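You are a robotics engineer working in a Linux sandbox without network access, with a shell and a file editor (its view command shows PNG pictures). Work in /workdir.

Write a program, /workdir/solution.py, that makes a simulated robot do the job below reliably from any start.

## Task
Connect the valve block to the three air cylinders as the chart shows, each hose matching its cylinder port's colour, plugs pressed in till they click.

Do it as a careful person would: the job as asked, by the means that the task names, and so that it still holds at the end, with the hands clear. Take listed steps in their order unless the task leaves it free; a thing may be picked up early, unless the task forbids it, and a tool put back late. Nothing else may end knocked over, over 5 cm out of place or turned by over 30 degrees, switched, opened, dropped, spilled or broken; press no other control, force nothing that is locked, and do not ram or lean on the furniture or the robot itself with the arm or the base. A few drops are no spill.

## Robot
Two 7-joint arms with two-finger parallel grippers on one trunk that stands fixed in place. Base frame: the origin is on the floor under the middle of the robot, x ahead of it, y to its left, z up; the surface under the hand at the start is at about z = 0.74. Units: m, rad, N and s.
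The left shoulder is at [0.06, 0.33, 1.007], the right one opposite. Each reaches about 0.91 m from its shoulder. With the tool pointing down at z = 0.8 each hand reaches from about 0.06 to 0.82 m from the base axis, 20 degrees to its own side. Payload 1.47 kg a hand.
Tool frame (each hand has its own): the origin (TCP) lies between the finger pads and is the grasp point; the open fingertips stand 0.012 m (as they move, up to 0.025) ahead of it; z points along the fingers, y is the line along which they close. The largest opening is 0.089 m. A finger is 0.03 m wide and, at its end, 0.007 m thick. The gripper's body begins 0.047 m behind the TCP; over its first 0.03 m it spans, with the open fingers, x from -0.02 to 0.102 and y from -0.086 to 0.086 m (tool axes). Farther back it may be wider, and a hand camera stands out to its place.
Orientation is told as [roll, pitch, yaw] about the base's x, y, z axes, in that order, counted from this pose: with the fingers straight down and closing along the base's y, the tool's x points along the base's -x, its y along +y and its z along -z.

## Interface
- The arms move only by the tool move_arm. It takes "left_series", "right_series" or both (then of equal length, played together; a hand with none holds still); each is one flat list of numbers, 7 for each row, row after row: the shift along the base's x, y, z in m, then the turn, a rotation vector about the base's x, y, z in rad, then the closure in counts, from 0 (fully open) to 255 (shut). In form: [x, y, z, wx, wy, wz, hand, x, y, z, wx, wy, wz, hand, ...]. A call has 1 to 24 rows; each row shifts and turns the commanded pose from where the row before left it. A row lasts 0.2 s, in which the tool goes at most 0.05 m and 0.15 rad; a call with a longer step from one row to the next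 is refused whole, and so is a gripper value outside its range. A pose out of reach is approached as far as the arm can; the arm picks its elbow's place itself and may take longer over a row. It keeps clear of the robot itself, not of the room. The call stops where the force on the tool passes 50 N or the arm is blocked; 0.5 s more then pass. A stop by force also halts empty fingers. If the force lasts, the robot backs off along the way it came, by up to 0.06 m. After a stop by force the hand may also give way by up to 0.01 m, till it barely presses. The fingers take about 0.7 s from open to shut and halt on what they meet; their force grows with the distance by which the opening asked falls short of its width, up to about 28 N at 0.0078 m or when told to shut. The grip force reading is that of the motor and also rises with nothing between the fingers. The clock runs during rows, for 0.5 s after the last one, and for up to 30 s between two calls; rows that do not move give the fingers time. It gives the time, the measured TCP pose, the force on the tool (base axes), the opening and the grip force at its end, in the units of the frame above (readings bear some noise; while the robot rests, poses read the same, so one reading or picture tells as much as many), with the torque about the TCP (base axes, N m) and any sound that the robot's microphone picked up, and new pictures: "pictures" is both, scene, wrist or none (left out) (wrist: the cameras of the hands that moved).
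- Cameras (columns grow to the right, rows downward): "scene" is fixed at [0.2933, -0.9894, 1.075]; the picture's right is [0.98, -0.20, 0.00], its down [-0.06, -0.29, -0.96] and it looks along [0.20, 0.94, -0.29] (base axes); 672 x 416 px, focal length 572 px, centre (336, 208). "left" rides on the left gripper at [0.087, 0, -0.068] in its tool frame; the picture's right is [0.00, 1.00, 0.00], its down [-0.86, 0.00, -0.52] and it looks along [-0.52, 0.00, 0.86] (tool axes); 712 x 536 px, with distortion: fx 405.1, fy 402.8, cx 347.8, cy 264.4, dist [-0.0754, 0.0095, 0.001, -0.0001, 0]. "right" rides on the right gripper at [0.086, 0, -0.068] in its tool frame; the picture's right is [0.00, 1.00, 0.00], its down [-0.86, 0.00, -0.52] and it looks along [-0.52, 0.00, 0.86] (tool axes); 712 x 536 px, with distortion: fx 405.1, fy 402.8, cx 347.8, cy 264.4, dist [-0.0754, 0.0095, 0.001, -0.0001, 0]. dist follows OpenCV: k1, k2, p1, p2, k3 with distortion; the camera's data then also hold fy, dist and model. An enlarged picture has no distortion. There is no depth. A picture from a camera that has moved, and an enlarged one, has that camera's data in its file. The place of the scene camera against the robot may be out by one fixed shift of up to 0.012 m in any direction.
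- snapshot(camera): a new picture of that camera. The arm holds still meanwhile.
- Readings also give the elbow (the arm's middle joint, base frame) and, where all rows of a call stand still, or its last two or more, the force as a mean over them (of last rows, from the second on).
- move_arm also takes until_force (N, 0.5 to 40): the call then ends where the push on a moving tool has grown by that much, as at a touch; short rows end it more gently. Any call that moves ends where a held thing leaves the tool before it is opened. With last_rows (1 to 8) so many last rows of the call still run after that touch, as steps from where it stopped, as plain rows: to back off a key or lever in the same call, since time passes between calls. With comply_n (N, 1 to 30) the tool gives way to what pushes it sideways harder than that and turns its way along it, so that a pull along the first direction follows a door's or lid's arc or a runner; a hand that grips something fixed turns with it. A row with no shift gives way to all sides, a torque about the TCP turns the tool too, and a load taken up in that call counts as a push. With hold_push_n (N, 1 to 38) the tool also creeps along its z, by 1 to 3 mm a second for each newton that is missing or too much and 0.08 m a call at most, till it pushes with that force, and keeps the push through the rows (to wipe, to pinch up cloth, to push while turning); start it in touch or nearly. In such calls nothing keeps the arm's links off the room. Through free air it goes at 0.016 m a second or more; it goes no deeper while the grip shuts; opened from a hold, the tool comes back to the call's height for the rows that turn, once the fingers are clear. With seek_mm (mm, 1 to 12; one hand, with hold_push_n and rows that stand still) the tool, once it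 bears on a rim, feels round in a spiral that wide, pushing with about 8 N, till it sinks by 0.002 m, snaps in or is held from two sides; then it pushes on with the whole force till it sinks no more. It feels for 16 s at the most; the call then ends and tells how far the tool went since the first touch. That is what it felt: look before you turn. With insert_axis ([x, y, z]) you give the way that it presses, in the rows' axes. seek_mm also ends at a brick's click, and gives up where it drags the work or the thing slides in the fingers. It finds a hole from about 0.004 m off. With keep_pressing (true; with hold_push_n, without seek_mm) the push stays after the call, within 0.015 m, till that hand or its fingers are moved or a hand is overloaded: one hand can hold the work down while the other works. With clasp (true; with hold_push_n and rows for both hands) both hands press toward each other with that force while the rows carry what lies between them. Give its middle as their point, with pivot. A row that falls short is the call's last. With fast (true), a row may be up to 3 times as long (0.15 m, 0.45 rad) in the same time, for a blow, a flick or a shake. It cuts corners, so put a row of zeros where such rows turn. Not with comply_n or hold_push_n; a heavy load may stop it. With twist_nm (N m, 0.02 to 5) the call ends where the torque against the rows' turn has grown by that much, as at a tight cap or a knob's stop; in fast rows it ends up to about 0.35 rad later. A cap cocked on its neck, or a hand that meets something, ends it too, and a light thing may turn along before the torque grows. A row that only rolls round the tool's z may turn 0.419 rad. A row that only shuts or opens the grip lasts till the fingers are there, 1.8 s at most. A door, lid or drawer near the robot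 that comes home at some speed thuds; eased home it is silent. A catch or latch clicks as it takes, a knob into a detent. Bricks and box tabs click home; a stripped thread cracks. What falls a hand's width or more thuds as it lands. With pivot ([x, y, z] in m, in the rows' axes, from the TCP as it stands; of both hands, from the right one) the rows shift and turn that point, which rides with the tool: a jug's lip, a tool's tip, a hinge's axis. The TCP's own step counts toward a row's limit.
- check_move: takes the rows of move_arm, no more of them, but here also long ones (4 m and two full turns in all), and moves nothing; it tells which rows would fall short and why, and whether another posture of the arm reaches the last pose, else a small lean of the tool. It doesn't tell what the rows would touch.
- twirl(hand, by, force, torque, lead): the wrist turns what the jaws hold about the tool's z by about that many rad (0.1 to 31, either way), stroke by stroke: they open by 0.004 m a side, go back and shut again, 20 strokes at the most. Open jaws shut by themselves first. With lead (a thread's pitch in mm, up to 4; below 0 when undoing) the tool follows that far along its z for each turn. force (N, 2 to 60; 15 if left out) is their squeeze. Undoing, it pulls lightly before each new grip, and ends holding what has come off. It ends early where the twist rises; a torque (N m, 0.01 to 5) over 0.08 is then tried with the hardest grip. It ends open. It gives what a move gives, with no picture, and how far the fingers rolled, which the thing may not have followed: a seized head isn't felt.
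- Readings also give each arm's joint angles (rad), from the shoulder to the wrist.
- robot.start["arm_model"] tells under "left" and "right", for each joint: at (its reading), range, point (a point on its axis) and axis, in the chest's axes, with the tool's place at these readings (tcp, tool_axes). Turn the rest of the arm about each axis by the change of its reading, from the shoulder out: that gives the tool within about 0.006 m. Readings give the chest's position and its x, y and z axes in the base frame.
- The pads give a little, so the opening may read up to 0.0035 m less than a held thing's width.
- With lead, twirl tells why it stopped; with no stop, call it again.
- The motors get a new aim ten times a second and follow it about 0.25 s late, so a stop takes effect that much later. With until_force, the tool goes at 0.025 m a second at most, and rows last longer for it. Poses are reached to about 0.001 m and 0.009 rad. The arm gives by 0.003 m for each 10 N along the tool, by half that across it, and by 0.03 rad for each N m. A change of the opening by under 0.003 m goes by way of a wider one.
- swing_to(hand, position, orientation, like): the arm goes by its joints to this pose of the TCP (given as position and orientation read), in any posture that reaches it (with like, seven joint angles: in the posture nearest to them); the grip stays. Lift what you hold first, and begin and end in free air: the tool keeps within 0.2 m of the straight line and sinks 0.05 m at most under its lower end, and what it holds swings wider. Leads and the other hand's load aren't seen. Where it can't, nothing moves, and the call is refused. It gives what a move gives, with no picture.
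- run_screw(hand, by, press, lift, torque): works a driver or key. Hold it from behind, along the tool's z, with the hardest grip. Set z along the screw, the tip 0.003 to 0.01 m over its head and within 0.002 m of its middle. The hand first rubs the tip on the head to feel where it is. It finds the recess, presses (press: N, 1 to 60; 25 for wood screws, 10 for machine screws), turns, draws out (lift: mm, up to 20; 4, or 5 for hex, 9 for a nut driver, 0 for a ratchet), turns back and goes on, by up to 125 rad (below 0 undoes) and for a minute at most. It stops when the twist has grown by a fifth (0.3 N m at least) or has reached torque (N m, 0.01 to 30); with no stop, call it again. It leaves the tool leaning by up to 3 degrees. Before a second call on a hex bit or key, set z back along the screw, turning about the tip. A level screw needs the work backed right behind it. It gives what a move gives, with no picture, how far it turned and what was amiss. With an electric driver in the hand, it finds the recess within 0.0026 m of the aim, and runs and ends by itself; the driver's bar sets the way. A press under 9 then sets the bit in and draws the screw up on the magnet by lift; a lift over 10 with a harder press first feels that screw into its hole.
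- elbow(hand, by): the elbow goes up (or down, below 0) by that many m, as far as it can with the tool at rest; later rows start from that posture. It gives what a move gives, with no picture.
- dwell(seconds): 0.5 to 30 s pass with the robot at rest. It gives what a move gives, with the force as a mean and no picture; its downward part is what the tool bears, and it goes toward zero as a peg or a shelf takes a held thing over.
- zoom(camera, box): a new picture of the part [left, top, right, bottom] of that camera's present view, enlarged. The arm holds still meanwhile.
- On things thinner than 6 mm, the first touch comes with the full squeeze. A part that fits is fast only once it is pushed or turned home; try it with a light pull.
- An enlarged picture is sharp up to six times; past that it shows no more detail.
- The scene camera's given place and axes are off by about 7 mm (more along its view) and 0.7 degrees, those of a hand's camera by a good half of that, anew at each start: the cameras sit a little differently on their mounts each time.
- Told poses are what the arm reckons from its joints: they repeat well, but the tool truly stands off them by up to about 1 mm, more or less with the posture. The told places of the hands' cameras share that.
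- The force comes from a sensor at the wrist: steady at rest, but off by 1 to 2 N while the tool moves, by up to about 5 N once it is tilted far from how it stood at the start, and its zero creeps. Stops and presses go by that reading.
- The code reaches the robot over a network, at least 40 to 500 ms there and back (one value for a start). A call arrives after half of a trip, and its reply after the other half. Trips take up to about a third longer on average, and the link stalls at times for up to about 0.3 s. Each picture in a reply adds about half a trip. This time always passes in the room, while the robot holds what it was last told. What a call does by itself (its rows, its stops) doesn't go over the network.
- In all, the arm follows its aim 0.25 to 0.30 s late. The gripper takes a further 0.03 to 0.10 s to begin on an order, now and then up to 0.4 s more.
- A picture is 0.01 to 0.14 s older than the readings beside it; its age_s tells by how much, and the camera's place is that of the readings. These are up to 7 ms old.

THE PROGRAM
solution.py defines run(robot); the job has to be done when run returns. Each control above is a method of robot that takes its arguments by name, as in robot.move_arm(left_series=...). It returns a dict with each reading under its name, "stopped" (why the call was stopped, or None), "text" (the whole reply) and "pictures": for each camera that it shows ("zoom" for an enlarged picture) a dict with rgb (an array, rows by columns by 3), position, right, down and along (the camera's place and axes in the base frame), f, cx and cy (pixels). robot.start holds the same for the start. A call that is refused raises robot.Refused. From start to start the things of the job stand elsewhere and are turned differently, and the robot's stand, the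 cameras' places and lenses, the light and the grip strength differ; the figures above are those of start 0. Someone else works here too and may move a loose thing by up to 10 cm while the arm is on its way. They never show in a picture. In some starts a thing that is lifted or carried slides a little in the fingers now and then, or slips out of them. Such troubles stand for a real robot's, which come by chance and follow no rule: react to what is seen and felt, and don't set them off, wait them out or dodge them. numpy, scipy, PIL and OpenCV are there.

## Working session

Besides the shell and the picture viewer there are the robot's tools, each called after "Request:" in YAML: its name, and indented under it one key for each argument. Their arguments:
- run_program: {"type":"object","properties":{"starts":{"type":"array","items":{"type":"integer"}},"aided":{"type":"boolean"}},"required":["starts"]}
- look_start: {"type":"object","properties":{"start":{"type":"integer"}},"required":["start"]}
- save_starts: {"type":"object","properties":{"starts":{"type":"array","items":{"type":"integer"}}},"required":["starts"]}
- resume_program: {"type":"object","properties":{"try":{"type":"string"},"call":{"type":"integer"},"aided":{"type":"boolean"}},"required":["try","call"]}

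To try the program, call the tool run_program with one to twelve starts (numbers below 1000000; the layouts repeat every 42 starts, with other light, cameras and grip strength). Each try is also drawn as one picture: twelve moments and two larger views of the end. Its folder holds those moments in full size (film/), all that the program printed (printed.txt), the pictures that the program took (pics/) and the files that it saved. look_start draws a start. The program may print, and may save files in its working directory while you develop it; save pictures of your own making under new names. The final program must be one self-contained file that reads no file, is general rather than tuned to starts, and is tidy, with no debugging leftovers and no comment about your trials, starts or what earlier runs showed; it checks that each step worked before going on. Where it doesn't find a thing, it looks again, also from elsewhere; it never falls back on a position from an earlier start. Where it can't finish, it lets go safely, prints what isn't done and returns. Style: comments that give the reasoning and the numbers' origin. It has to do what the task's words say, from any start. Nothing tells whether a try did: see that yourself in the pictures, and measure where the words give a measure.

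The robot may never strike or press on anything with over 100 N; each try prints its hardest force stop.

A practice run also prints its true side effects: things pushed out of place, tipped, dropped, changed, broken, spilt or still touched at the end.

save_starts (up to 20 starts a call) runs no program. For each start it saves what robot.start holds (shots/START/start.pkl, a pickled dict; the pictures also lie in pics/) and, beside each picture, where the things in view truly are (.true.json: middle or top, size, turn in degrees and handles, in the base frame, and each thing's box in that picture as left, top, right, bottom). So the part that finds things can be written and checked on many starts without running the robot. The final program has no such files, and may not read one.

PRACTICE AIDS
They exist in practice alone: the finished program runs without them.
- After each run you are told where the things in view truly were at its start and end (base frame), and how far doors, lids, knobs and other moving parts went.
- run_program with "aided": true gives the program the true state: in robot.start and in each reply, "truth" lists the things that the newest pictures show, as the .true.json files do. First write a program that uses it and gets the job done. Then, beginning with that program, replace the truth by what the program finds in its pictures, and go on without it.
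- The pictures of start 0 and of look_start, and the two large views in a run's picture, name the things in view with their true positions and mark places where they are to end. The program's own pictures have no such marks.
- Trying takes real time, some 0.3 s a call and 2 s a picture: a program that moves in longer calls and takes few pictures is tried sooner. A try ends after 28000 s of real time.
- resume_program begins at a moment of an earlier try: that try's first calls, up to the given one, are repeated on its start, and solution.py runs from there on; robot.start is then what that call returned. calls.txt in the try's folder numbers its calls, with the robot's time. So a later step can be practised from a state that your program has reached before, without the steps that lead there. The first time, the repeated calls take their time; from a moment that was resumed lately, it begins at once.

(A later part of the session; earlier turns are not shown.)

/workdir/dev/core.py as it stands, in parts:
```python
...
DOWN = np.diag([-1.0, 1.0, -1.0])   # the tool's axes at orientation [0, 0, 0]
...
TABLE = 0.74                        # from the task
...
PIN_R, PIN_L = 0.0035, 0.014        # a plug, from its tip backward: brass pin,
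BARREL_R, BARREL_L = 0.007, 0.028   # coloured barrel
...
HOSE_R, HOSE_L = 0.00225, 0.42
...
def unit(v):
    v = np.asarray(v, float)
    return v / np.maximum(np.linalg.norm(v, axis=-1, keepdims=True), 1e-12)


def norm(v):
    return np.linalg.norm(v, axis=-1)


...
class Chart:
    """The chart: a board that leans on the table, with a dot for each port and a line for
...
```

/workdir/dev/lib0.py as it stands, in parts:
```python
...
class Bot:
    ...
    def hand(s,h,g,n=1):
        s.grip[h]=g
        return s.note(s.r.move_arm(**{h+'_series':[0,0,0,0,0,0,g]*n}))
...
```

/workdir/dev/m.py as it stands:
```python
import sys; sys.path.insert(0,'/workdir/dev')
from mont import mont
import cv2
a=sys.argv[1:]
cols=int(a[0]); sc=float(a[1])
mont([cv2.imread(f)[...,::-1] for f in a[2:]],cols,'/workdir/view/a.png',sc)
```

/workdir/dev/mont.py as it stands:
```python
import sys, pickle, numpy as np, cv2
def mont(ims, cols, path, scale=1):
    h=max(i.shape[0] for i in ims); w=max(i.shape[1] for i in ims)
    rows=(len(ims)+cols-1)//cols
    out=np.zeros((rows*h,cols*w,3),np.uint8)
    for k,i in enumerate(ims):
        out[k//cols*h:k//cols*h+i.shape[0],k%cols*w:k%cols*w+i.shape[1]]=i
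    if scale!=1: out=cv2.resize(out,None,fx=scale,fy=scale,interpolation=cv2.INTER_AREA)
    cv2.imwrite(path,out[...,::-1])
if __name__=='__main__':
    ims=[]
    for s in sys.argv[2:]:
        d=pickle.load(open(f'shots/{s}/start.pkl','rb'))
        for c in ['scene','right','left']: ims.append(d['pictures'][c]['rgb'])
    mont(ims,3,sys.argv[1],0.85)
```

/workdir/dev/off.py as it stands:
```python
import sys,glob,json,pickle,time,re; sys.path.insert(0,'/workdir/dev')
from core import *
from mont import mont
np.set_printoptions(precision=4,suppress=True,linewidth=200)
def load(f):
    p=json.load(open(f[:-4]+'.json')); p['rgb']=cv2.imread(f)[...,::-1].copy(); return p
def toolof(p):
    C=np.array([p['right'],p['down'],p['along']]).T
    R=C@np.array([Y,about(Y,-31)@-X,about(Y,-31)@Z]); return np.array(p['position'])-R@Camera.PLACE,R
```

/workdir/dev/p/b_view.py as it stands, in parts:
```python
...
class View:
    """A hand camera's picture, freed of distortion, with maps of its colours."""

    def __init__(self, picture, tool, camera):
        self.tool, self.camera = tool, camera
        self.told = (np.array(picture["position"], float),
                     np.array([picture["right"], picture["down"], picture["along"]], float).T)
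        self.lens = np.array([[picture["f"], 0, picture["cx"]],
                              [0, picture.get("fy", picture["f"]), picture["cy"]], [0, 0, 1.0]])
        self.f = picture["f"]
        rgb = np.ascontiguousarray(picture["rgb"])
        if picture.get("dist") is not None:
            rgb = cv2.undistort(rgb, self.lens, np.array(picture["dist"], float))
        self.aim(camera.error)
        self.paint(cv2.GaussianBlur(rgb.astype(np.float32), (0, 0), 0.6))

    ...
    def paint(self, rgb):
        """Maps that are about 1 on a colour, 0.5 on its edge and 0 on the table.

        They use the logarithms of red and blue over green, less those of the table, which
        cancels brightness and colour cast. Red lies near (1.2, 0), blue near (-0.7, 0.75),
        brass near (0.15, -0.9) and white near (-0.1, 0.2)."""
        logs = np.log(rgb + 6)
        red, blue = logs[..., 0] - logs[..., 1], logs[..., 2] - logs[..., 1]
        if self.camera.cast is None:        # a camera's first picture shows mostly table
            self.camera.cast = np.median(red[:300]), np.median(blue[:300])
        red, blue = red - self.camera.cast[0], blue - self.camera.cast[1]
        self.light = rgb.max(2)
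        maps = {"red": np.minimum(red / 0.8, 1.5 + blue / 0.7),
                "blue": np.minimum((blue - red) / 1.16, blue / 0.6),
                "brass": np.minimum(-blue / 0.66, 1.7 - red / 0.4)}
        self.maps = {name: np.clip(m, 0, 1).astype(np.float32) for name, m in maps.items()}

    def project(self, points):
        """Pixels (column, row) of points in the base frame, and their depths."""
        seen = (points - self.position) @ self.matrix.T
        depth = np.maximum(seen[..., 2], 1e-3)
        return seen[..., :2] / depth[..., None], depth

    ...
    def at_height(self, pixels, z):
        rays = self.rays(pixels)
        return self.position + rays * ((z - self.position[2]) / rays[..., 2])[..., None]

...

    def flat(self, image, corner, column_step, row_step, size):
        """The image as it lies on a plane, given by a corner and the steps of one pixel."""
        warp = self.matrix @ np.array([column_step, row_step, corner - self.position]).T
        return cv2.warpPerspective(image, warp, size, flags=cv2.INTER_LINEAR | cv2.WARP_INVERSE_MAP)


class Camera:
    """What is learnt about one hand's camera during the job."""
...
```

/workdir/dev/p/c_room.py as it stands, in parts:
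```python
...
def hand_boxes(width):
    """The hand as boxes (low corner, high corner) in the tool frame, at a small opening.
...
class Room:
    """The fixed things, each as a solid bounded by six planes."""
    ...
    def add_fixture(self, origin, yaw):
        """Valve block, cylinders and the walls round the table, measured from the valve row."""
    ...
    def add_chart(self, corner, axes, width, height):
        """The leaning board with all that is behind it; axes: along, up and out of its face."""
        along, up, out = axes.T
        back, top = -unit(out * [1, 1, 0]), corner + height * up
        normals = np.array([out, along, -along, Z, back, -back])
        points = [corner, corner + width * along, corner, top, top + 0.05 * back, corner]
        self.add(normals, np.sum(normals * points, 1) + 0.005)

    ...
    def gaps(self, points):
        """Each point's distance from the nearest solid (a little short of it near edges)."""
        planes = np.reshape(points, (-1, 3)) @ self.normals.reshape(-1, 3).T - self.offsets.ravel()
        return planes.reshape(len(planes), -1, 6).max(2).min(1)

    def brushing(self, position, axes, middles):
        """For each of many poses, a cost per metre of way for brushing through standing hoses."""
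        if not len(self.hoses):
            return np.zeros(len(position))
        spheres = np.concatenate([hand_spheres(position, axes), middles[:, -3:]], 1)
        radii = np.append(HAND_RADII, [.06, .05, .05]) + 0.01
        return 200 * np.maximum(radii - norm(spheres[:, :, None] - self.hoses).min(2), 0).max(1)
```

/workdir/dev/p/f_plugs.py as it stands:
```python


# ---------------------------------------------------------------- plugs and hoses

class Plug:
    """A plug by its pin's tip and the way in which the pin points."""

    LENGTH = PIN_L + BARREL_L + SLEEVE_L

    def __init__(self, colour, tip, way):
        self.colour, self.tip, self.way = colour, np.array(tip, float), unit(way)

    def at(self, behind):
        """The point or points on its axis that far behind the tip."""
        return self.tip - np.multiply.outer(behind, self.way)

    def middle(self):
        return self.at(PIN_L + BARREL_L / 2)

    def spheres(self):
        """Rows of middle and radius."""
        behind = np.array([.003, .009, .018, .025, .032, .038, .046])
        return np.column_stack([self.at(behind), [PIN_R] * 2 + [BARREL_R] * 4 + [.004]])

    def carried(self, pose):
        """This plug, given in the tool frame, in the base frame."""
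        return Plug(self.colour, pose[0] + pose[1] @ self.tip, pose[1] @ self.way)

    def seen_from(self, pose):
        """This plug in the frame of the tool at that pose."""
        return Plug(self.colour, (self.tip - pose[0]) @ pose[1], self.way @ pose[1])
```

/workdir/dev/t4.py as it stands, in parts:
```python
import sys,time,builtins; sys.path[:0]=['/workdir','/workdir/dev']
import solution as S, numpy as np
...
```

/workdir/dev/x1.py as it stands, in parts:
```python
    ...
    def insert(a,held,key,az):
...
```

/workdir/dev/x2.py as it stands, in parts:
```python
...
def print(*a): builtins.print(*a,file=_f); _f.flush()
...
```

```bash
cd /workdir; cut -c1-190 runs/015_start3/log.txt | tail -n +4 | grep -v "^off"; sed -n '/valve., 5/,$p' runs/015_start9/log.txt | cut -c1-150; python3 dev/m.py 3 0.7 $(ls runs/015_start21/pics/*left.png | tail -1) $(for s in 0 15 30 3 9; do ls runs/015_start$s/pics/*left.png | sed -n 3p; done)
```

```text
===== red [('valve', 1), ('red', 0)]
pick [ 0.4697 -0.2342  0.747 ] [-0.9205 -0.3907 -0.    ] 56 [56, 62, 68]
shut 50 t 67.8 F [-0.6 -0.8  1.1] w 0.014 []
  held lifted 52 [ 0.4  1.1 -0.6] dpitch -0.0
entry ('valve', 1) 10 [ 1.1  0.6  0.   2.1  1.2 -0.8 -0.5] [(0.08, 10), (0.21, 20), (0.29, 30), (0.34, -10)]
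  held outer 55 [-0.6 -0.8 -0.2] dpitch 1.0
  held hover 58 [ 0.   0.2 -0.5] dpitch 0.9
seek 62 t 83.6 F [ 2.8 -0.2  0.9] w 0.014 ['ch: [-0.0004, 0.0006, -0.0158]', 'heard: snap']
stage [ 0.5741 -0.196   0.747 ] [-0.4226 -0.9063 -0.    ] 4
pick [ 0.4878 -0.2523  0.747 ] [-0.6293 -0.7771 -0.    ] 68 [56, 62, 68]
shut 111 t 140.4 F [ 0.  -0.5  3. ] w 0.014 []
  held lifted 113 [ 0.1 -1.6 -0. ] dpitch 0.0
entry ('red', 0) -20 [ 1.1  0.9 -0.3  1.3 -1.2  1.   2.1] [(1.32, -20), (1.46, -10), (1.64, 70), (1.73, 80)]
  held outer 117 [-0.4  1.4 -1. ] dpitch 0.1
  held hover 120 [ 0.  -0.5  0.1] dpitch 0.1
seek 124 t 159.7 F [ 3.7 -0.5  1.5] w 0.014 ['ch: [-0.0014, 0.0003, -0.0152]', 'heard: snap']
===== blue [('valve', 2), ('blue', 2)]
trouble 129 the right arm was stopped on its way
pick [0.5403 0.1837 0.747 ] [-0.9877 -0.1564 -0.    ] 56 [56, 62, 68]
shut 153 t 199.6 F [-0.1 -0.2 -1.3] w 0.014 []
  held lifted 155 [ 0.4 -0.3  0.1] dpitch 0.0
entry ('valve', 2) 10 [ 0.9  0.3 -0.1  2.2 -1.6  0.8  2.3] [(0.3, 10), (0.43, 20), (0.52, 0), (0.54, 30)]
  held outer 158 [-0.2 -1.  -0.2] dpitch 1.2
  held hover 161 [ 0.4  0.8 -0.3] dpitch 0.5
seek 165 t 216.0 F [-0.3 -1.7  2.3] w 0.014 ['ch: [-0.0023, 0.0002, -0.0183]', 'heard: snap']
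pick [0.5066 0.2423 0.747 ] [-0.7314  0.682  -0.    ] 56 [56, 62, 68]
shut 193 t 249.6 F [ 1.1  0.3 -1.2] w 0.014 []
  held lifted 195 [ 0.1 -0.4 -0.6] dpitch -0.0
entry ('blue', 2) -20 [ 1.   0.5 -0.1  2.2  0.9 -0.6 -0.4] [(0.44, -20), (0.72, -90), (0.75, 10), (0.79, -80)]
  held outer 199 [-0.4 -0.2  0.4] dpitch 0.7
  held hover 202 [ 0.9 -0.  -0.2] dpitch 0.1
seek 206 t 279.7 F [-3.5 -2.3  9.7] w 0.0143 ['uch: [0.0075, 0.0077, -0.0032]']
None
  held failed 208 [ 1.5 -0.2 -3.3] dpitch 3.4
pick [ 0.4801 -0.025   0.8552] [-0.9455 -0.     -0.3256] 56 [56, 62, 68]
moved [ 0.0366  0.0281 -0.0829]
pick [0.5167 0.0031 0.7723] [-0.8229  0.101  -0.5592] 56 [56, 62, 68]
shut 259 t 341.8 F [ 0.1 -0.1  0.3] w 0.014 []
  held lifted 261 [-1.4  1.2  0.4] dpitch -0.5
entry ('blue', 2) -20 [ 1.   0.5 -0.1  2.2  0.9 -0.6 -0.4] [(0.45, -20), (0.72, -90), (0.75, 10), (0.75, -80)]
  held outer 263 [-0.1 -2.   0. ] dpitch 1.0
  held hover 266 [-0.1 -0.   0.2] dpitch 0.9
seek 270 t 370.2 F [-0.9 -1.9  3.4] w 0.014 ['h: [-0.0051, -0.0002, -0.0139]']
stopped in row 3 (left hand): it sank and bears again, or is held from two sides; the commanded pose is now the measured one
  held failed 272 [ 1.2  1.4 -5. ] dpitch 10.6
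pick [ 0.5864 -0.0951  0.7836] [-0.7913 -0.5749 -0.2079] 56 [56, 62, 68]
shut 301 t 408.9 F [-0.4 -0.2 -0.3] w 0.0143 []
  held lifted 303 [-8.9 -1.5  2.4] dpitch 0.0
entry ('blue', 2) -20 [ 1.   0.5 -0.1  2.1  0.9 -0.6 -0.4] [(0.46, -20), (0.72, -90), (0.75, 10), (0.81, -80)]
  held outer 305 [-0.8  1.6 -0.3] dpitch 4.4
  held hover 308 [-0.5  0.8 -2.1] dpitch 4.0
seek 312 t 438.5 F [0.2 2.2 9.9] w 0.014 ['uch: [0.0008, -0.0055, -0.004]']
None
  held failed 314 [ 2.9 -1.  -2.9] dpitch 1.3
giving up
===== red [('valve', 5), ('red', 1)]
pick [ 0.5225 -0.4151  0.747 ] [ 0.8829  0.4695 -0.    ] 56 [56, 62, 68]
shut 214 t 323.0 F [ 0.3 -1.3  1. ] w 0.0068 []
trouble 217 lost lifted
pick [ 0.5152 -0.4245  0.747 ] [ 0.866  0.5   -0.   ] 56 [56, 62, 68]
shut 241 t 362.4 F [ 0.6 -1.2  1.2] w 0.0068 []
trouble 244 lost lifted
pick [ 0.5136 -0.4316  0.747 ] [ 0.8387  0.5446 -0.    ] 56 [56, 62, 68]
shut 268 t 399.1 F [ 0.2 -1.1  1.2] w 0.0068 []
trouble 271 lost lifted
pick [ 0.5128 -0.4394  0.747 ] [ 0.7986  0.6018 -0.    ] 56 [56, 62, 68]
shut 295 t 436.8 F [ 0.  -1.1  1.7] w 0.0068 []
trouble 298 lost lifted
giving up
```

View /workdir/view/a.png

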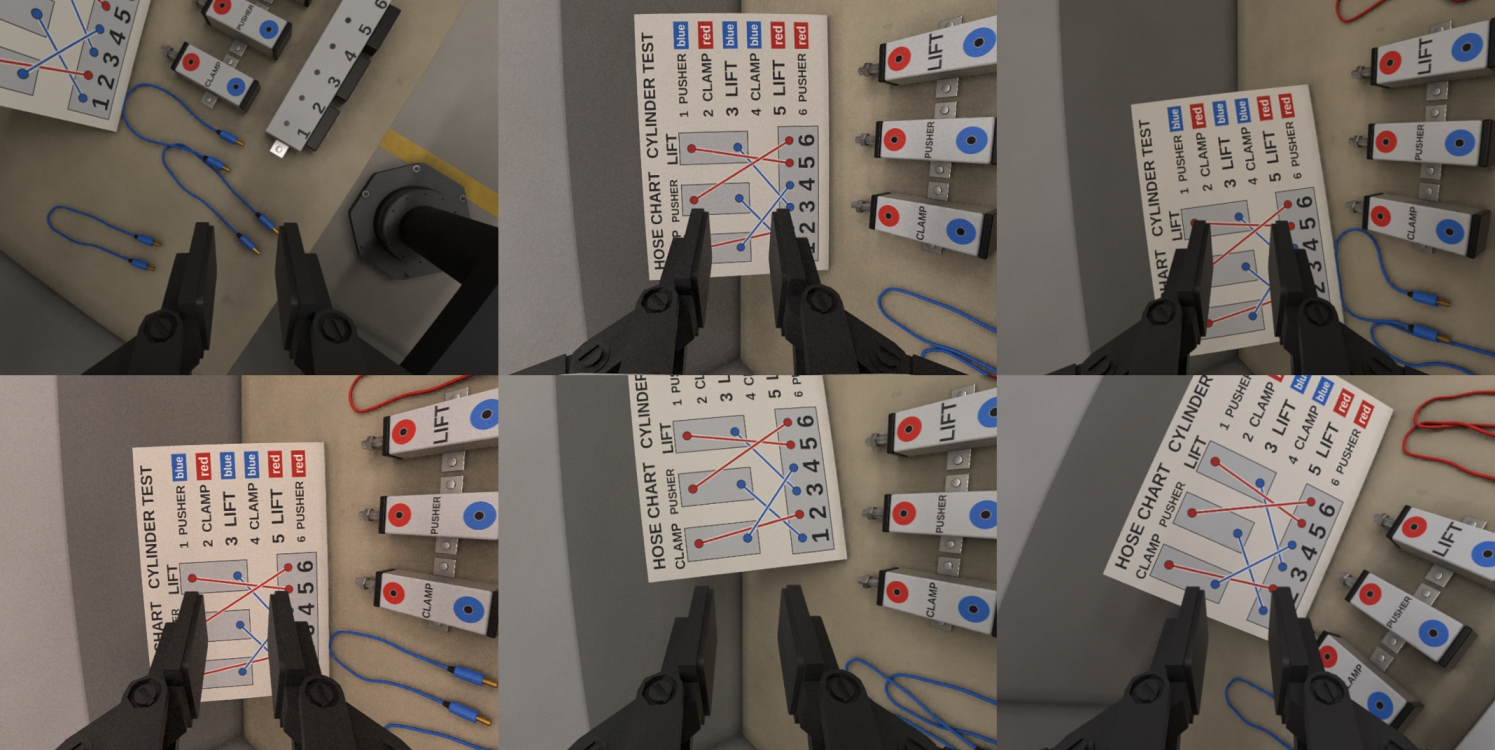

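```bash
cd /workdir; cat > dev/pp.py <<'E'
"python3 dev/pp.py run cols scale n1 n2 ... (call numbers, or a-b[:tag])"
import sys,glob,json; sys.path.insert(0,'/workdir/dev')
from mont import mont
import cv2
run,cols,sc=sys.argv[1],int(sys.argv[2]),float(sys.argv[3])
F={int(f.split('/')[-1].split('_')[0]):f for f in glob.glob(f'/workdir/runs/{run}/pics/*.png')}
M=[json.loads(l) for l in open(f'/workdir/runs/{run}/meta.jsonl')]; M=[m for m in M if 'n' in m]
N=sorted(n for n in F if n>0); file={m['n']:F[n] for m,n in zip(M,N)}
ims=[]
for a in sys.argv[4:]:
    a,_,tag=a.partition(':'); lo,_,hi=a.partition('-'); lo=int(lo); hi=int(hi or lo)
    for m in M:
        if lo<=m['n']<=hi and (not tag or m['tag'] in tag.split(',')) and m['n'] in file:
            im=cv2.imread(file[m['n']])[...,::-1].copy(); cv2.putText(im,f"{m['n']} {m['tag']}",(5,25),0,0.9,(255,255,0),2); ims.append(im)
mont(ims,cols,'/workdir/view/a.png',sc)
E
python3 dev/pp.py 015_start3 3 0.7 200-208 267-272 309-314:scene,failed; cp view/a.png view/b.png;  python3 dev/pp.py 015_start9 3 0.6 28-215:scene 200-212:near,pre
```

```text
(no output)
```

View /workdir/view/b.png

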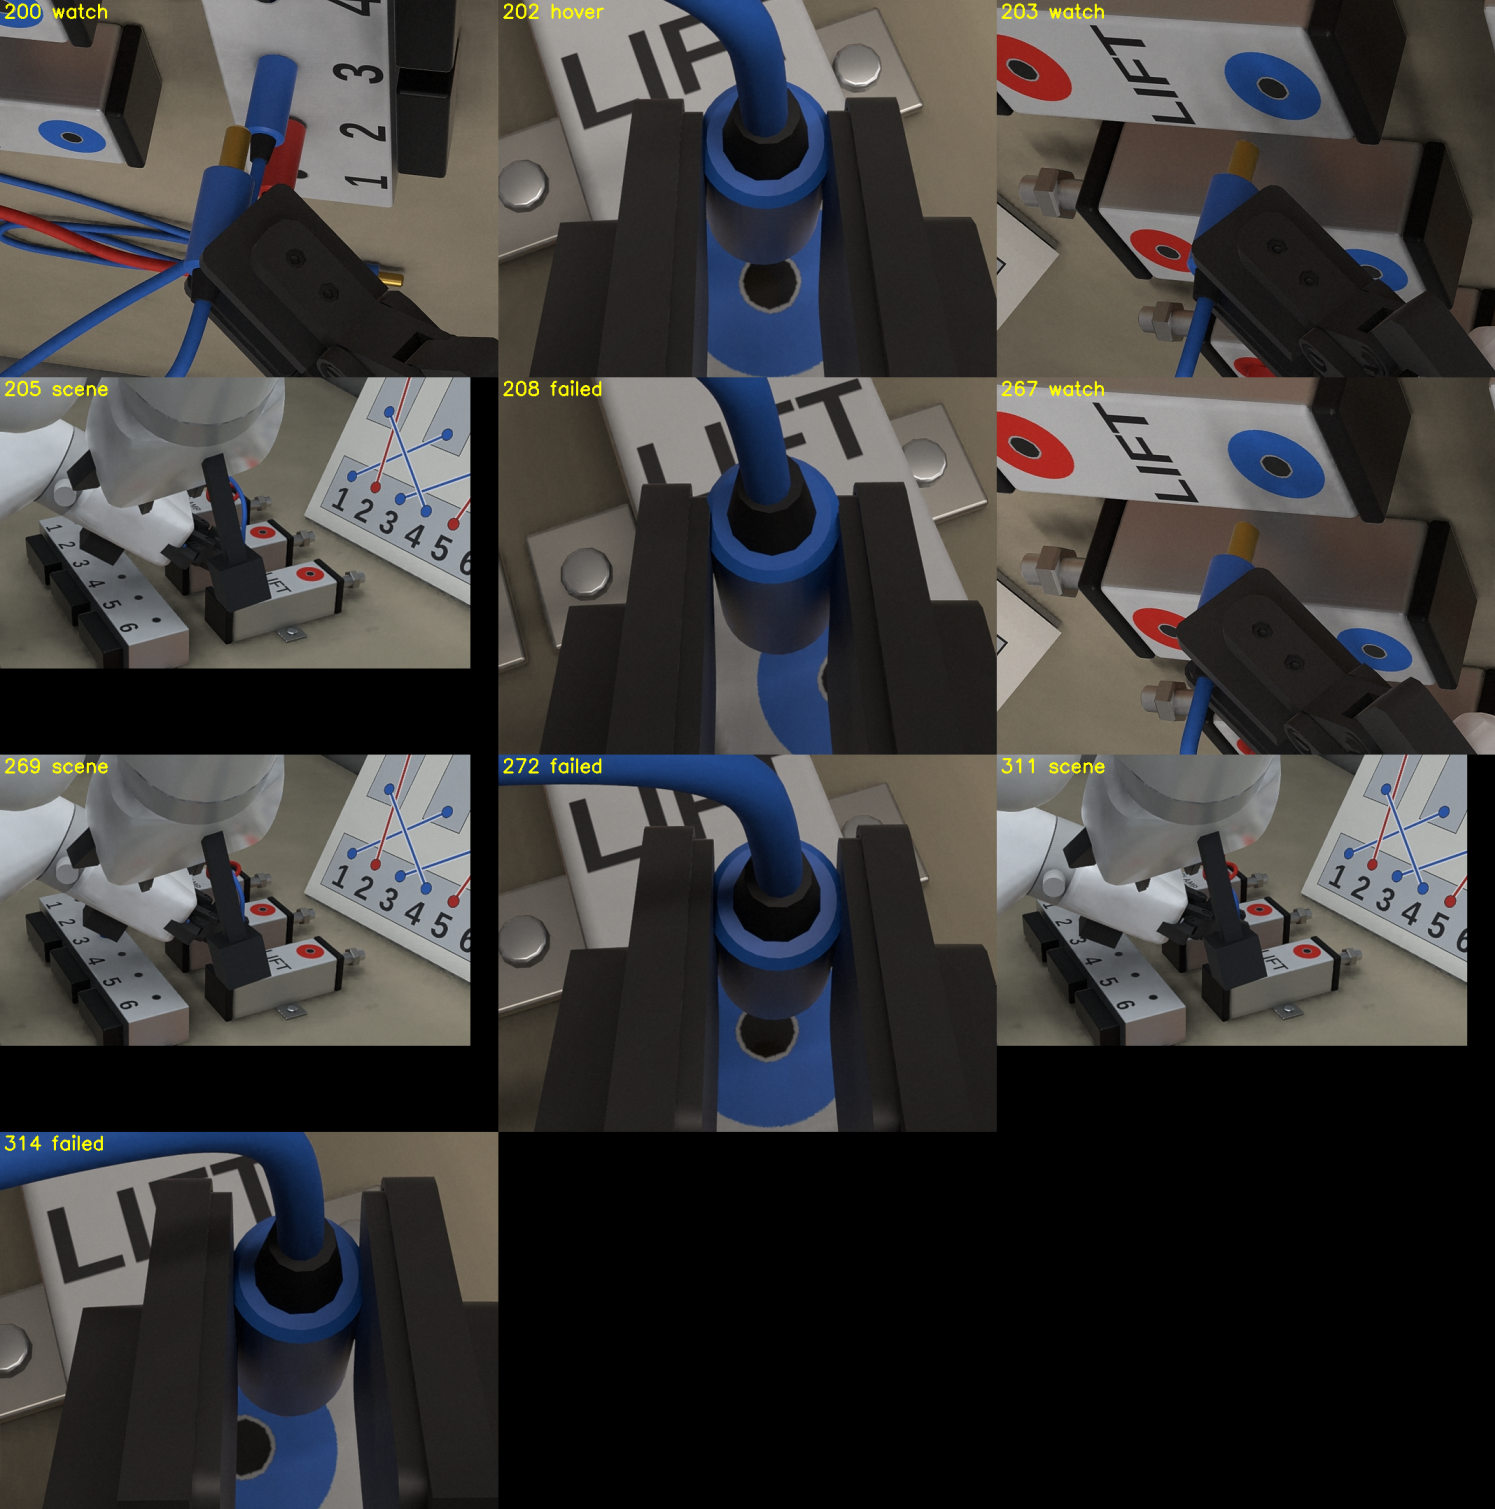

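View /workdir/view/a.png

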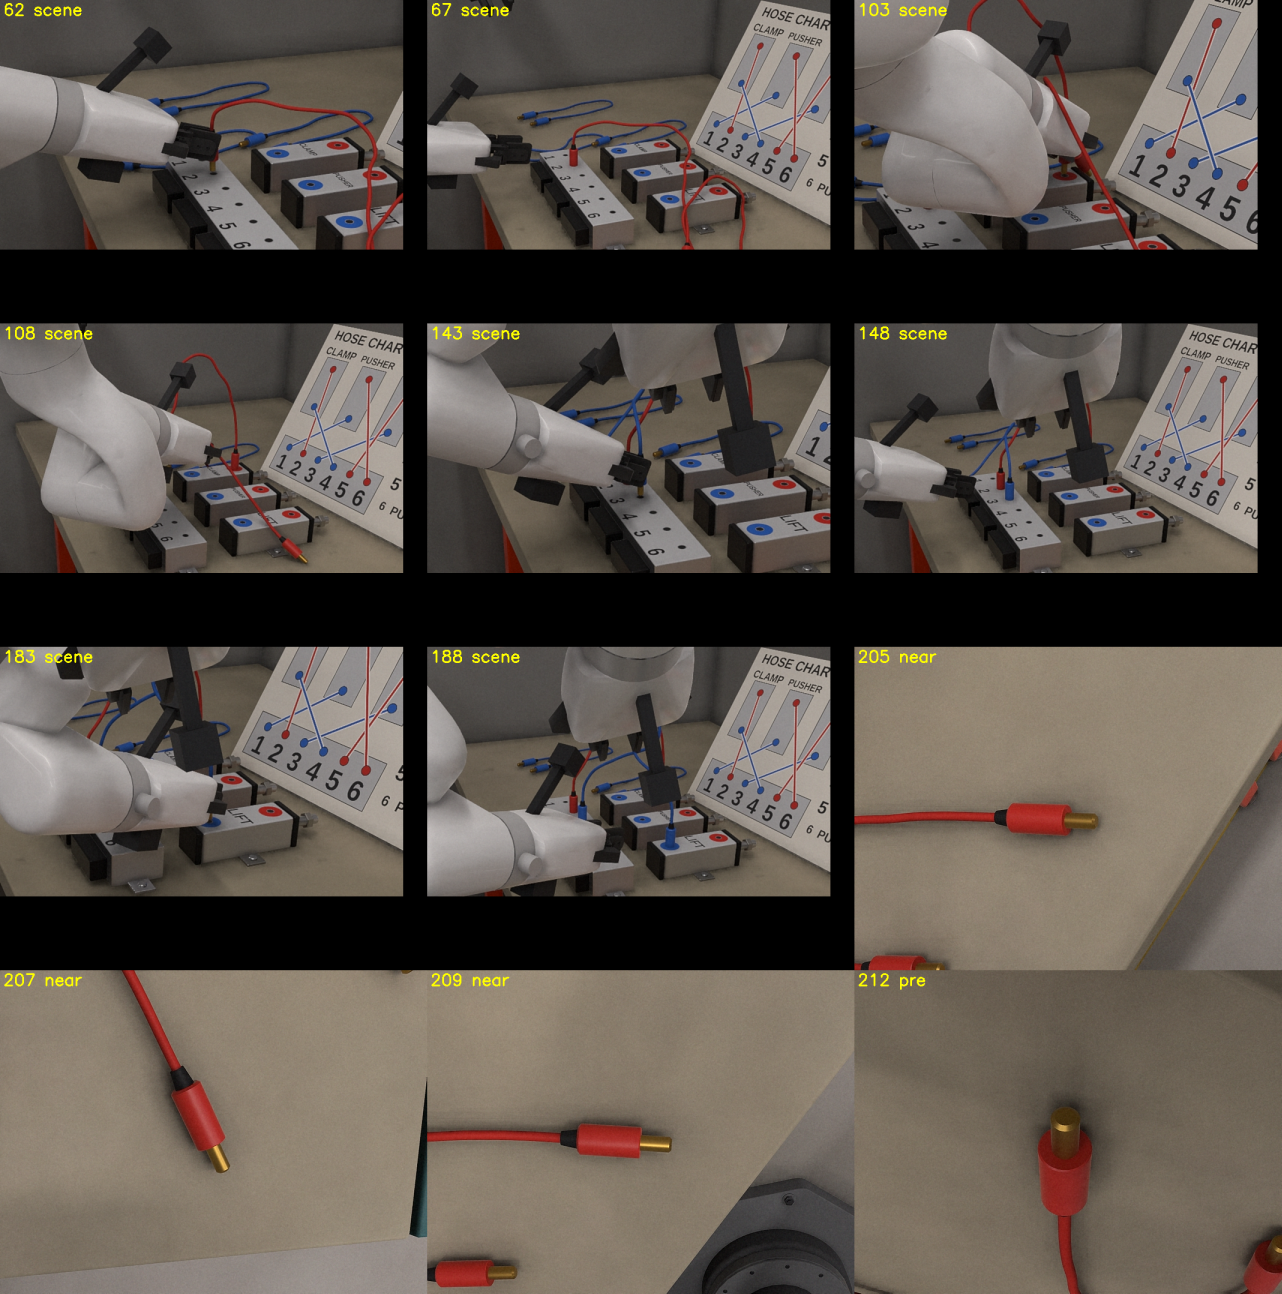

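```bash
cd /workdir; python3 dev/pp.py 015_start9 3 0.75 28-45:look 68-86:look
```

```text
(no output)
```

View /workdir/view/a.png

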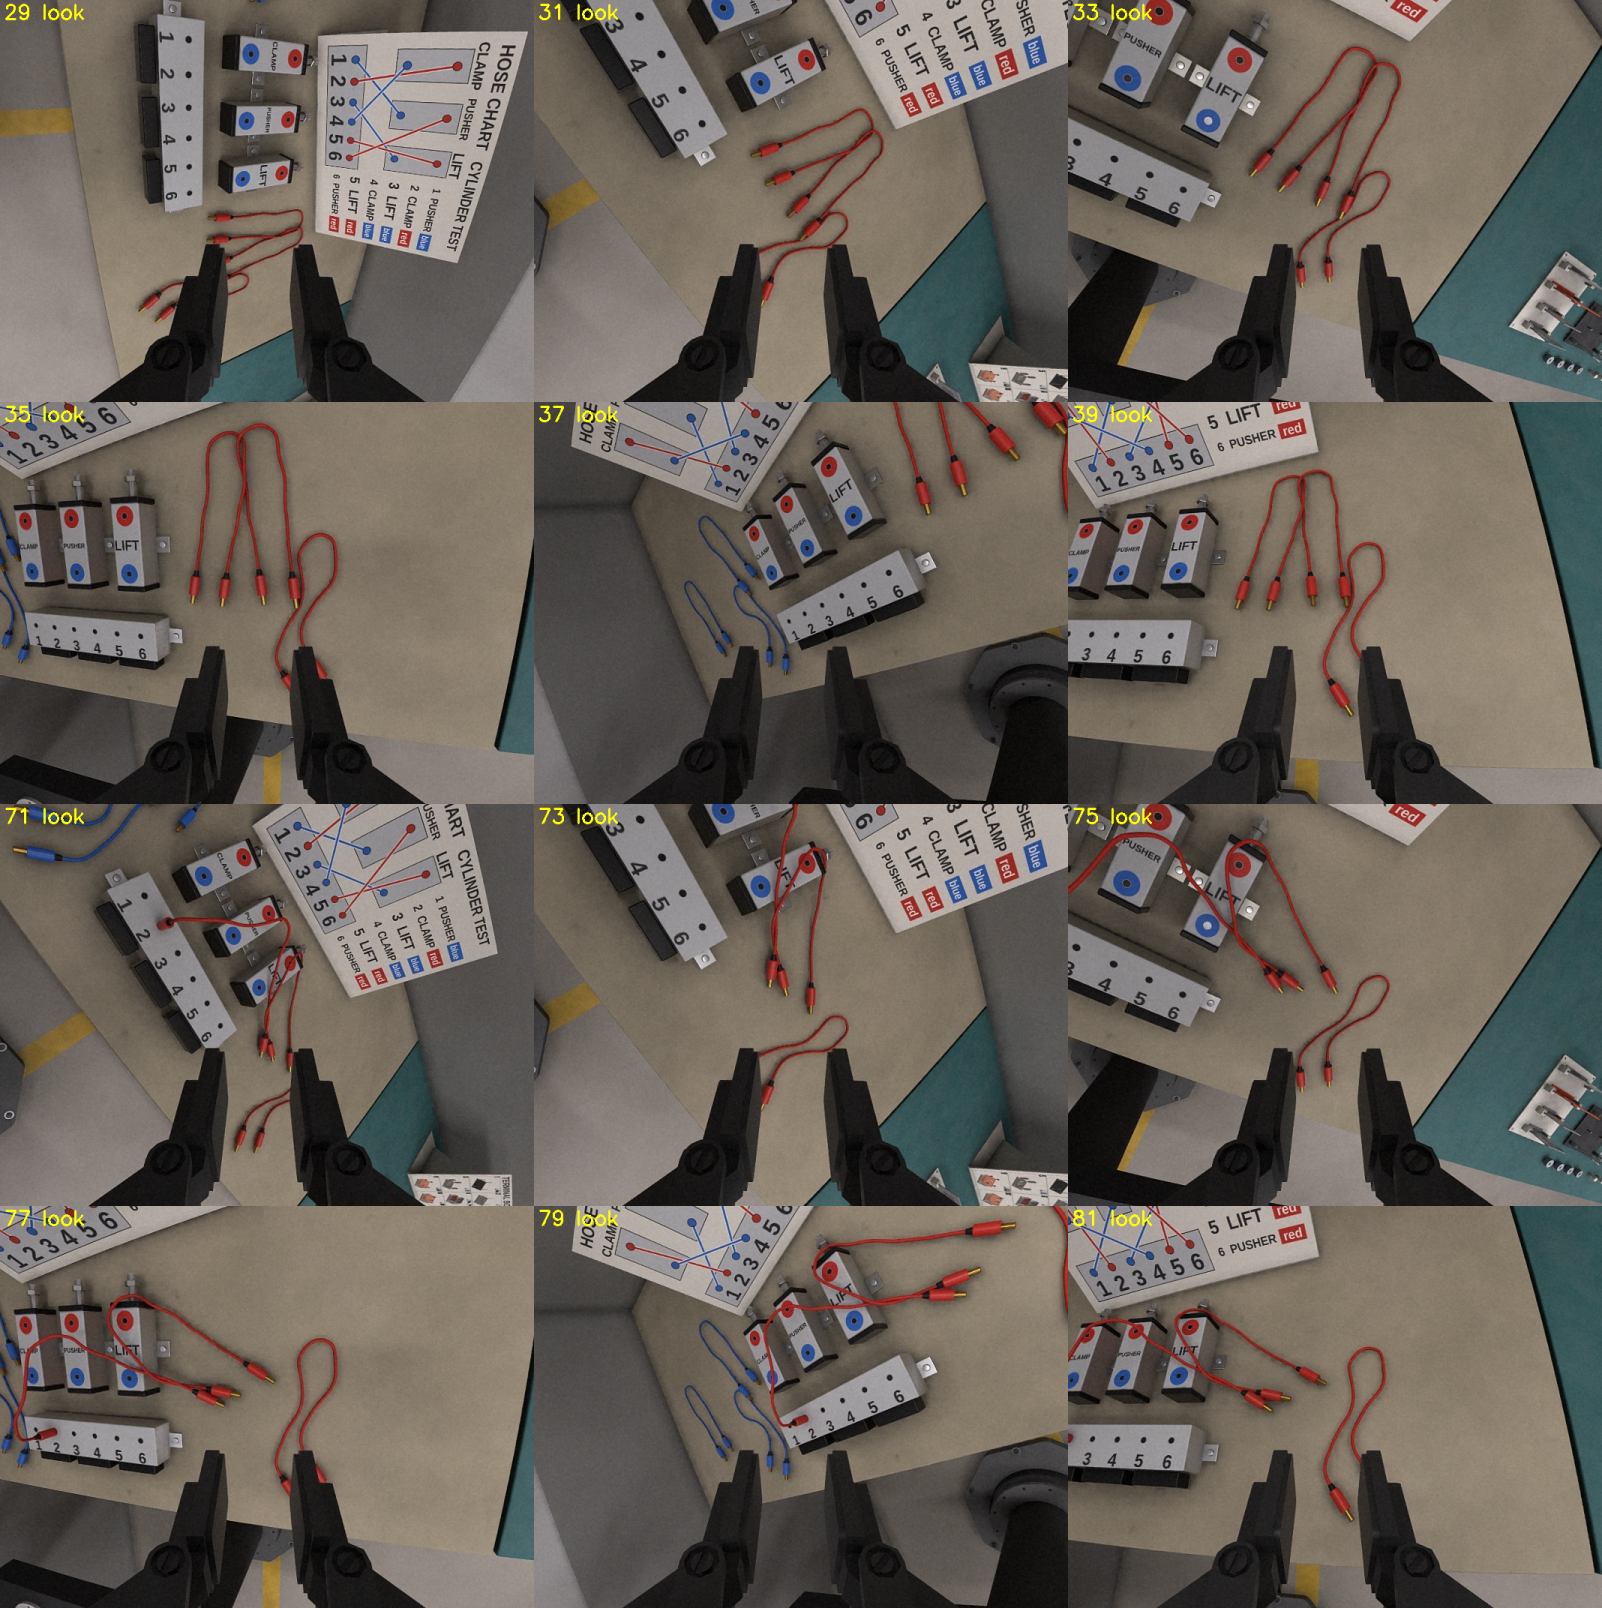

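```bash
cd /workdir/dev/p
python3 - <<'E'
s=open('b_view.py').read()
s=s.replace('''    def __init__(self, picture, tool, camera):
        self.tool, self.camera = tool, camera
''','''    def __init__(self, picture, tool, camera):
        self.tool, self.camera = tool, camera
        self.fields, self.screen = {}, None
''')
s=s.replace('''        self.maps = {name: np.clip(m, 0, 1)''','''        maps["dark"] = 1.6 - 2.2 * self.light / (0.7 * np.median(self.light))
        self.maps = {name: np.clip(m, 0, 1)''')
s=s.replace('''    def flat(self,''','''    def shade(self, room, hands):
        """Note how far each line of sight runs before it meets a fixed thing or a hand.

        The hands are given as (pose, opening); half the picture's resolution is enough."""
        rows, columns = self.light.shape
        rays = self.rays(np.indices((columns // 2 + 1, rows // 2 + 1)).T * 2)
        screen = (room.reach(self.position, rays) * (rays @ self.axes[:, 2])).astype(np.float32)
        for (position, axes), width in hands:
            for box in hand_boxes(width)[:10]:
                corners = np.array(list(itertools.product(*(box + [[-.001], [.001]]).T)))
                corners[:, 2] = np.maximum(corners[:, 2], -0.08)
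                pixels, depth = self.project(position + corners @ axes.T)
                if depth.min() > 0.01:
                    cover = np.zeros(screen.shape, np.uint8)
                    cv2.fillConvexPoly(cover, cv2.convexHull((pixels / 2).astype(np.int32)), 1)
                    screen[cover > 0] = np.minimum(screen[cover > 0], depth.min())
        self.screen = screen
        return self

    def inside(self, name, points):
        """How deep (m) the points appear inside that colour: below 0 outside, NaN if hidden."""
        if name not in self.fields:         # at twice the resolution, for fractions of a pixel
            mask = (cv2.resize(self.maps[name], None, fx=2, fy=2) > 0.5).astype(np.uint8)
            inner, outer = (cv2.distanceTransform(m, cv2.DIST_L2, 5) for m in (mask, 1 - mask))
            self.fields[name] = np.where(mask, inner - 0.5, 0.5 - np.minimum(outer, 1e4)) / 2
        pixels, depth = self.project(points)
        framed = np.clip(pixels, 4, np.array(self.light.shape[::-1]) - 5)
        column, row = np.moveaxis((2 * framed + 1).astype(int), -1, 0)
        seen = (framed == pixels).all(-1) & (depth < self.screen[row // 4, column // 4] + 0.004)
        return np.where(seen, self.fields[name][row, column] * depth / self.f, np.nan)

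    def flat(self,''')
open('b_view.py','w').write(s)
s=open('c_room.py').read()
s=s.replace('''    def brushing(''','''    def reach(self, eye, rays):
        """How far each ray runs from the eye before it meets a solid other than the table."""
        reach, rays = np.full(rays.shape[:-1], 9, np.float32), rays.astype(np.float32)
        for normals, offsets in zip(self.normals[1:], self.offsets[1:]):
            slope = np.tensordot(normals.astype(np.float32), rays, (1, -1)) + 1e-9
            meets = (offsets - normals @ eye).astype(np.float32)[:, None, None] / slope
            enter = np.where(slope < 0, meets, -9).max(0)
            leave = np.where(slope > 0, meets, 9).min(0)
            reach = np.where((0 < enter) & (enter < leave), np.minimum(reach, enter), reach)
        return reach

    def brushing(''')
open('c_room.py','w').write(s)
s=open('f_plugs.py').read()
s+='''

def plug_misfit(views, colour, tips, ways):
    """For many trial plugs, how badly each view shows them: rows of views, in mm squared.

    A plug is taken as a chain of balls, each of which has to appear inside its own colour:
    three in the pin, three in the barrel, one in the sleeve. Where another part of the plug
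    stands before a ball, only its free part is asked for. NaN where a view shows too little."""
    misfits = []
    for view in views:
        cos = np.sum(ways * unit(tips - 0.025 * ways - view.position), 1)[:, None]
        sin, rear, front = np.sqrt(1 - cos ** 2), cos > 0, cos <= 0     # seen from there
        pin, barrel, sleeve = np.array([.0035, .007, .0105]), np.array([.021, .028, .035]), .0455
        face, back = PIN_L, PIN_L + BARREL_L
        parts = [("brass", pin, PIN_R, np.where(rear, (face - pin) * sin - BARREL_R * cos, 1)),
                 (colour, barrel, BARREL_R, np.where(rear, (back - barrel) * sin - 0.0045 * cos,
                                                     (barrel - face) * sin + PIN_R * cos)),
                 ("dark", [sleeve], 0.0028, np.where(front, (sleeve - back) * sin + BARREL_R * cos,
                                                     0.0045 * sin - HOSE_R * cos))]
        short = []
        for name, behind, radius, free in parts:
            depth = view.inside(name, tips[:, None] - ways[:, None] * np.array(behind)[:, None])
            lack = np.clip(np.minimum(radius, free) + 0.0004 - depth, 0, None) * 1000
            short.append(np.where(free > -0.001, lack, np.nan))
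        short = np.concatenate(short, 1)
        known = np.isfinite(short)
        # Large misses count less than squared, since a hose may lie across any one ball.
        cost = np.where(known, 4 * np.log1p(np.nan_to_num(short) ** 2 / 4), 1.0).mean(1)
        misfits.append(np.where(known.sum(1) >= 3, cost, np.nan))
    return np.array(misfits)


def mean_misfit(misfits, unseen):
    """The mean over the views; one more, imagined view keeps what few views show from winning."""
    known = np.isfinite(misfits)
    return (np.nansum(misfits, 0) + unseen) / (known.sum(0) + 1)


def fit_plug(views, room, guess, spread=0.003, swing=0.15):
    """The plug near the guess that suits the views best, by drawing ever closer trials."""
    chance = np.random.default_rng(0)
    middles = guess.middle() + chance.normal(0, spread, (500, 3))
    ways = unit(guess.way + chance.normal(0, swing, (500, 3)))
    for _ in range(12):
        tips = middles + (PIN_L + BARREL_L / 2) * ways
        sunk = sum(np.maximum(radius - 0.0005 - room.gaps(tips - behind * ways), 0)
                   for behind, radius in ((.002, PIN_R), (.018, BARREL_R), (.040, BARREL_R)))
        cost = mean_misfit(plug_misfit(views, guess.colour, tips, ways), 3) + 300 * sunk
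        best = np.argsort(cost)[:30]
        plug = Plug(guess.colour, tips[best[0]], ways[best[0]])
        plug.misfit = cost[best[0]]
        elite = np.hstack([middles, ways])[best]
        # Differences among the best trials give steps that suit the shape of the valley.
        first, second, third = chance.integers(30, size=(3, 250))
        trials = elite[first // 3] + 0.7 * (elite[second] - elite[third])
        trials += chance.normal(0, 1, trials.shape) * ([0.0002] * 3 + [0.008] * 3)
        trials = np.vstack([elite, trials])
        middles, ways = trials[:, :3], unit(trials[:, 3:])
    return plug


def find_plugs(views, room, colour):
    """The loose plugs of that colour: thick patches on which the views agree, with a brass pin."""
    spots = [np.zeros((0, 3))]
    for view in views:
        mask = (view.maps[colour] > 0.5).astype(np.uint8)
        thickness = cv2.distanceTransform(mask, cv2.DIST_L2, 5)
        peaks = np.argwhere((thickness >= cv2.dilate(thickness, np.ones((5, 5)))) & (thickness > 3.5))
        peaks = peaks[np.unique(peaks // 5, axis=0, return_index=True)[1], ::-1]
        points = view.at_height(peaks[:, None], np.arange(TABLE - 0.02, TABLE + 0.20, 0.002))
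        spots.append(points.reshape(-1, 3))
    spots = np.concatenate(spots)
    lack = np.clip(6.5 - 1000 * np.array([view.inside(colour, spots) for view in views]), 0, 5)
    score = mean_misfit(lack, 3.5)
    spots, score = spots[score < 2.6], score[score < 2.6]
    spots = spots[np.argsort(score)]
    spots = spots[room.gaps(spots) > 0.003]
    plugs = []
    for _ in range(40):
        if not len(spots):
            break
        plug = fit_plug(views, room, Plug(colour, spots[0] + 0.028 * Z, Z), 0.003, 50)
        plug = fit_plug(views, room, plug, 0.002, 0.1) if plug.misfit < 4 else plug
        taken = norm(spots - spots[0]) < 0.007
        pinned = sum(view.inside("brass", plug.at(0.005)) > 0 for view in views) >= 2
        if plug.misfit < 3 and pinned and all(norm(plug.at(.01) - p.at(.01)) > .005 for p in plugs):
            plugs.append(plug)
            taken |= norm(spots[:, None] - plug.at(np.array([.018, .028, .038]))).min(1) < 0.008
        spots = spots[~taken]
    return plugs
'''
open('f_plugs.py','w').write(s)
E
cd /workdir; cat dev/p/[a-g]_*.py > dev/core.py; cat >> dev/off.py <<'E'
class Run:
    def __init__(s,run):
        s.dir=f'/workdir/runs/{run}'; F={int(f.split('/')[-1].split('_')[0]):f for f in glob.glob(s.dir+'/pics/*.png')}
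        M=[json.loads(l) for l in open(s.dir+'/meta.jsonl')]; s.M=[m for m in M if 'n' in m]
        for m,n in zip(s.M,sorted(n for n in F if n>0)): m['file']=F[n]
        s.C={'left':Camera(),'right':Camera()}; s.room=Room()
        for c in M:
            if 'cal' in c:
                for h,e,k in zip(('left','right'),c['cal'][1:],c['cast']): s.C[h].error=np.array(e); s.C[h].cast=k
                s.room.add_fixture(c['cal'][0][:2],c['cal'][0][2]); s.room.add_chart(np.array(c['chart'][0]),np.array(c['chart'][1]),Chart.WIDTH,Chart.HEIGHT)
    def pose(s,m,h): return np.array(m['r'][h+'_position']),Rotation.from_euler('xyz',m['r'][h+'_orientation']).as_matrix()@DOWN
    def view(s,m,shade=True):
        h=m['camera']; p=load(m['file']); v=View(p,s.pose(m,h),s.C[h]); v.rgb=p['rgb'] if p.get('dist') is None else cv2.undistort(p['rgb'],v.lens,np.array(p['dist']))
        return v.shade(s.room,[(s.pose(m,k),m['r'][k+'_gripper_width']) for k in('left','right')]) if shade else v
    def looks(s):
        out=[]; prev=None
        for m in s.M:
            if m['tag'].startswith('look'):
                if prev!=m['tag']+m['camera'] or (m['tag']=='look' and len(out[-1])==6): out.append([])
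                out[-1].append(m)
            prev=m['tag']+m['camera']
        return out
    def truth(s,ms):
        P=[]
        for m in ms:
            T=m['r'].get('truth') or []; T=T['things'] if isinstance(T,dict) else T; h=None
            for t in T:
                if 'plug' in t['name']:
                    a=np.radians(t['yaw']-90); d=np.radians(90-t['tilt']); u=np.array([np.cos(a)*np.cos(d),np.sin(a)*np.cos(d),-np.sin(d)])
                    p=Plug(t['name'].split()[0],np.array(t['centre'])+0.021*u,u); p.hose=h; p.raw=t
                    if all(norm(p.at(.021)-o.at(.021))>0.004 for o in P): P.append(p)
                else: h=np.array(t['centre'])
        return P
def draw(v,plugs=(),curves=()):
    im=v.rgb.copy()
    for k,c in enumerate(curves): cv2.polylines(im,[(v.project(c)[0]*4).astype(np.int32)],False,[(0,255,0),(255,255,0),(0,255,255),(255,0,255),(255,255,255),(255,128,0)][k%6],1,cv2.LINE_AA,2)
    for p in plugs:
        a,b=(v.project(p.at(np.array([0,.05])))[0]*4).astype(int); cv2.line(im,tuple(a),tuple(b),(255,255,255),1,cv2.LINE_AA,2); cv2.circle(im,tuple(a),8,(0,255,0),-1,cv2.LINE_AA,2)
    return im
E
cat > dev/t5.py <<'E'
from off import *
for run in sys.argv[1:]:
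    R=Run(run)
    for ms in R.looks():
        t=time.time(); V=[R.view(m) for m in ms]; t1=time.time(); c='red' if ms[0]['camera']=='right' else 'blue'
        P=find_plugs(V,R.room,c); T=[p for p in R.truth(ms) if p.colour==c and abs(p.way[2])<0.95]; out=[]
        for p in P:
            o=min(T,key=lambda o:norm(o.at(.021)-p.at(.021))); e=p.at(.021)-o.at(.021)
            out.append('%.1f:%.1f/%.1f/%d'%(p.misfit,norm(e)*1e3,e@p.way*1e3,np.degrees(np.arccos(min(1,abs(p.way@o.way))))))
        print(run,ms[0]['n'],len(P),len(T),' '.join(out),'t %.1f %.1f'%(t1-t,time.time()-t1))
E
python3 dev/t5.py 015_start3 015_start9
```

```text
Traceback (most recent call last):
  File "/workdir/dev/t5.py", line 5, in <module>
    t=time.time(); V=[R.view(m) for m in ms]; t1=time.time(); c='red' if ms[0]['camera']=='right' else 'blue'
                      ~~~~~~^^^
  File "/workdir/dev/off.py", line 22, in view
    h=m['camera']; p=load(m['file']); v=View(p,s.pose(m,h),s.C[h]); v.rgb=p['rgb'] if p.get('dist') is None else cv2.undistort(p['rgb'],v.lens,np.array(p['dist']))
                                               ~~~~~~^^^^^
  File "/workdir/dev/off.py", line 20, in pose
    def pose(s,m,h): return np.array(m['r'][h+'_position']),Rotation.from_euler('xyz',m['r'][h+'_orientation']).as_matrix()@DOWN
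                                     ~~~~~~^^^^^^^^^^^^^^^
KeyError: 'right_position'
```

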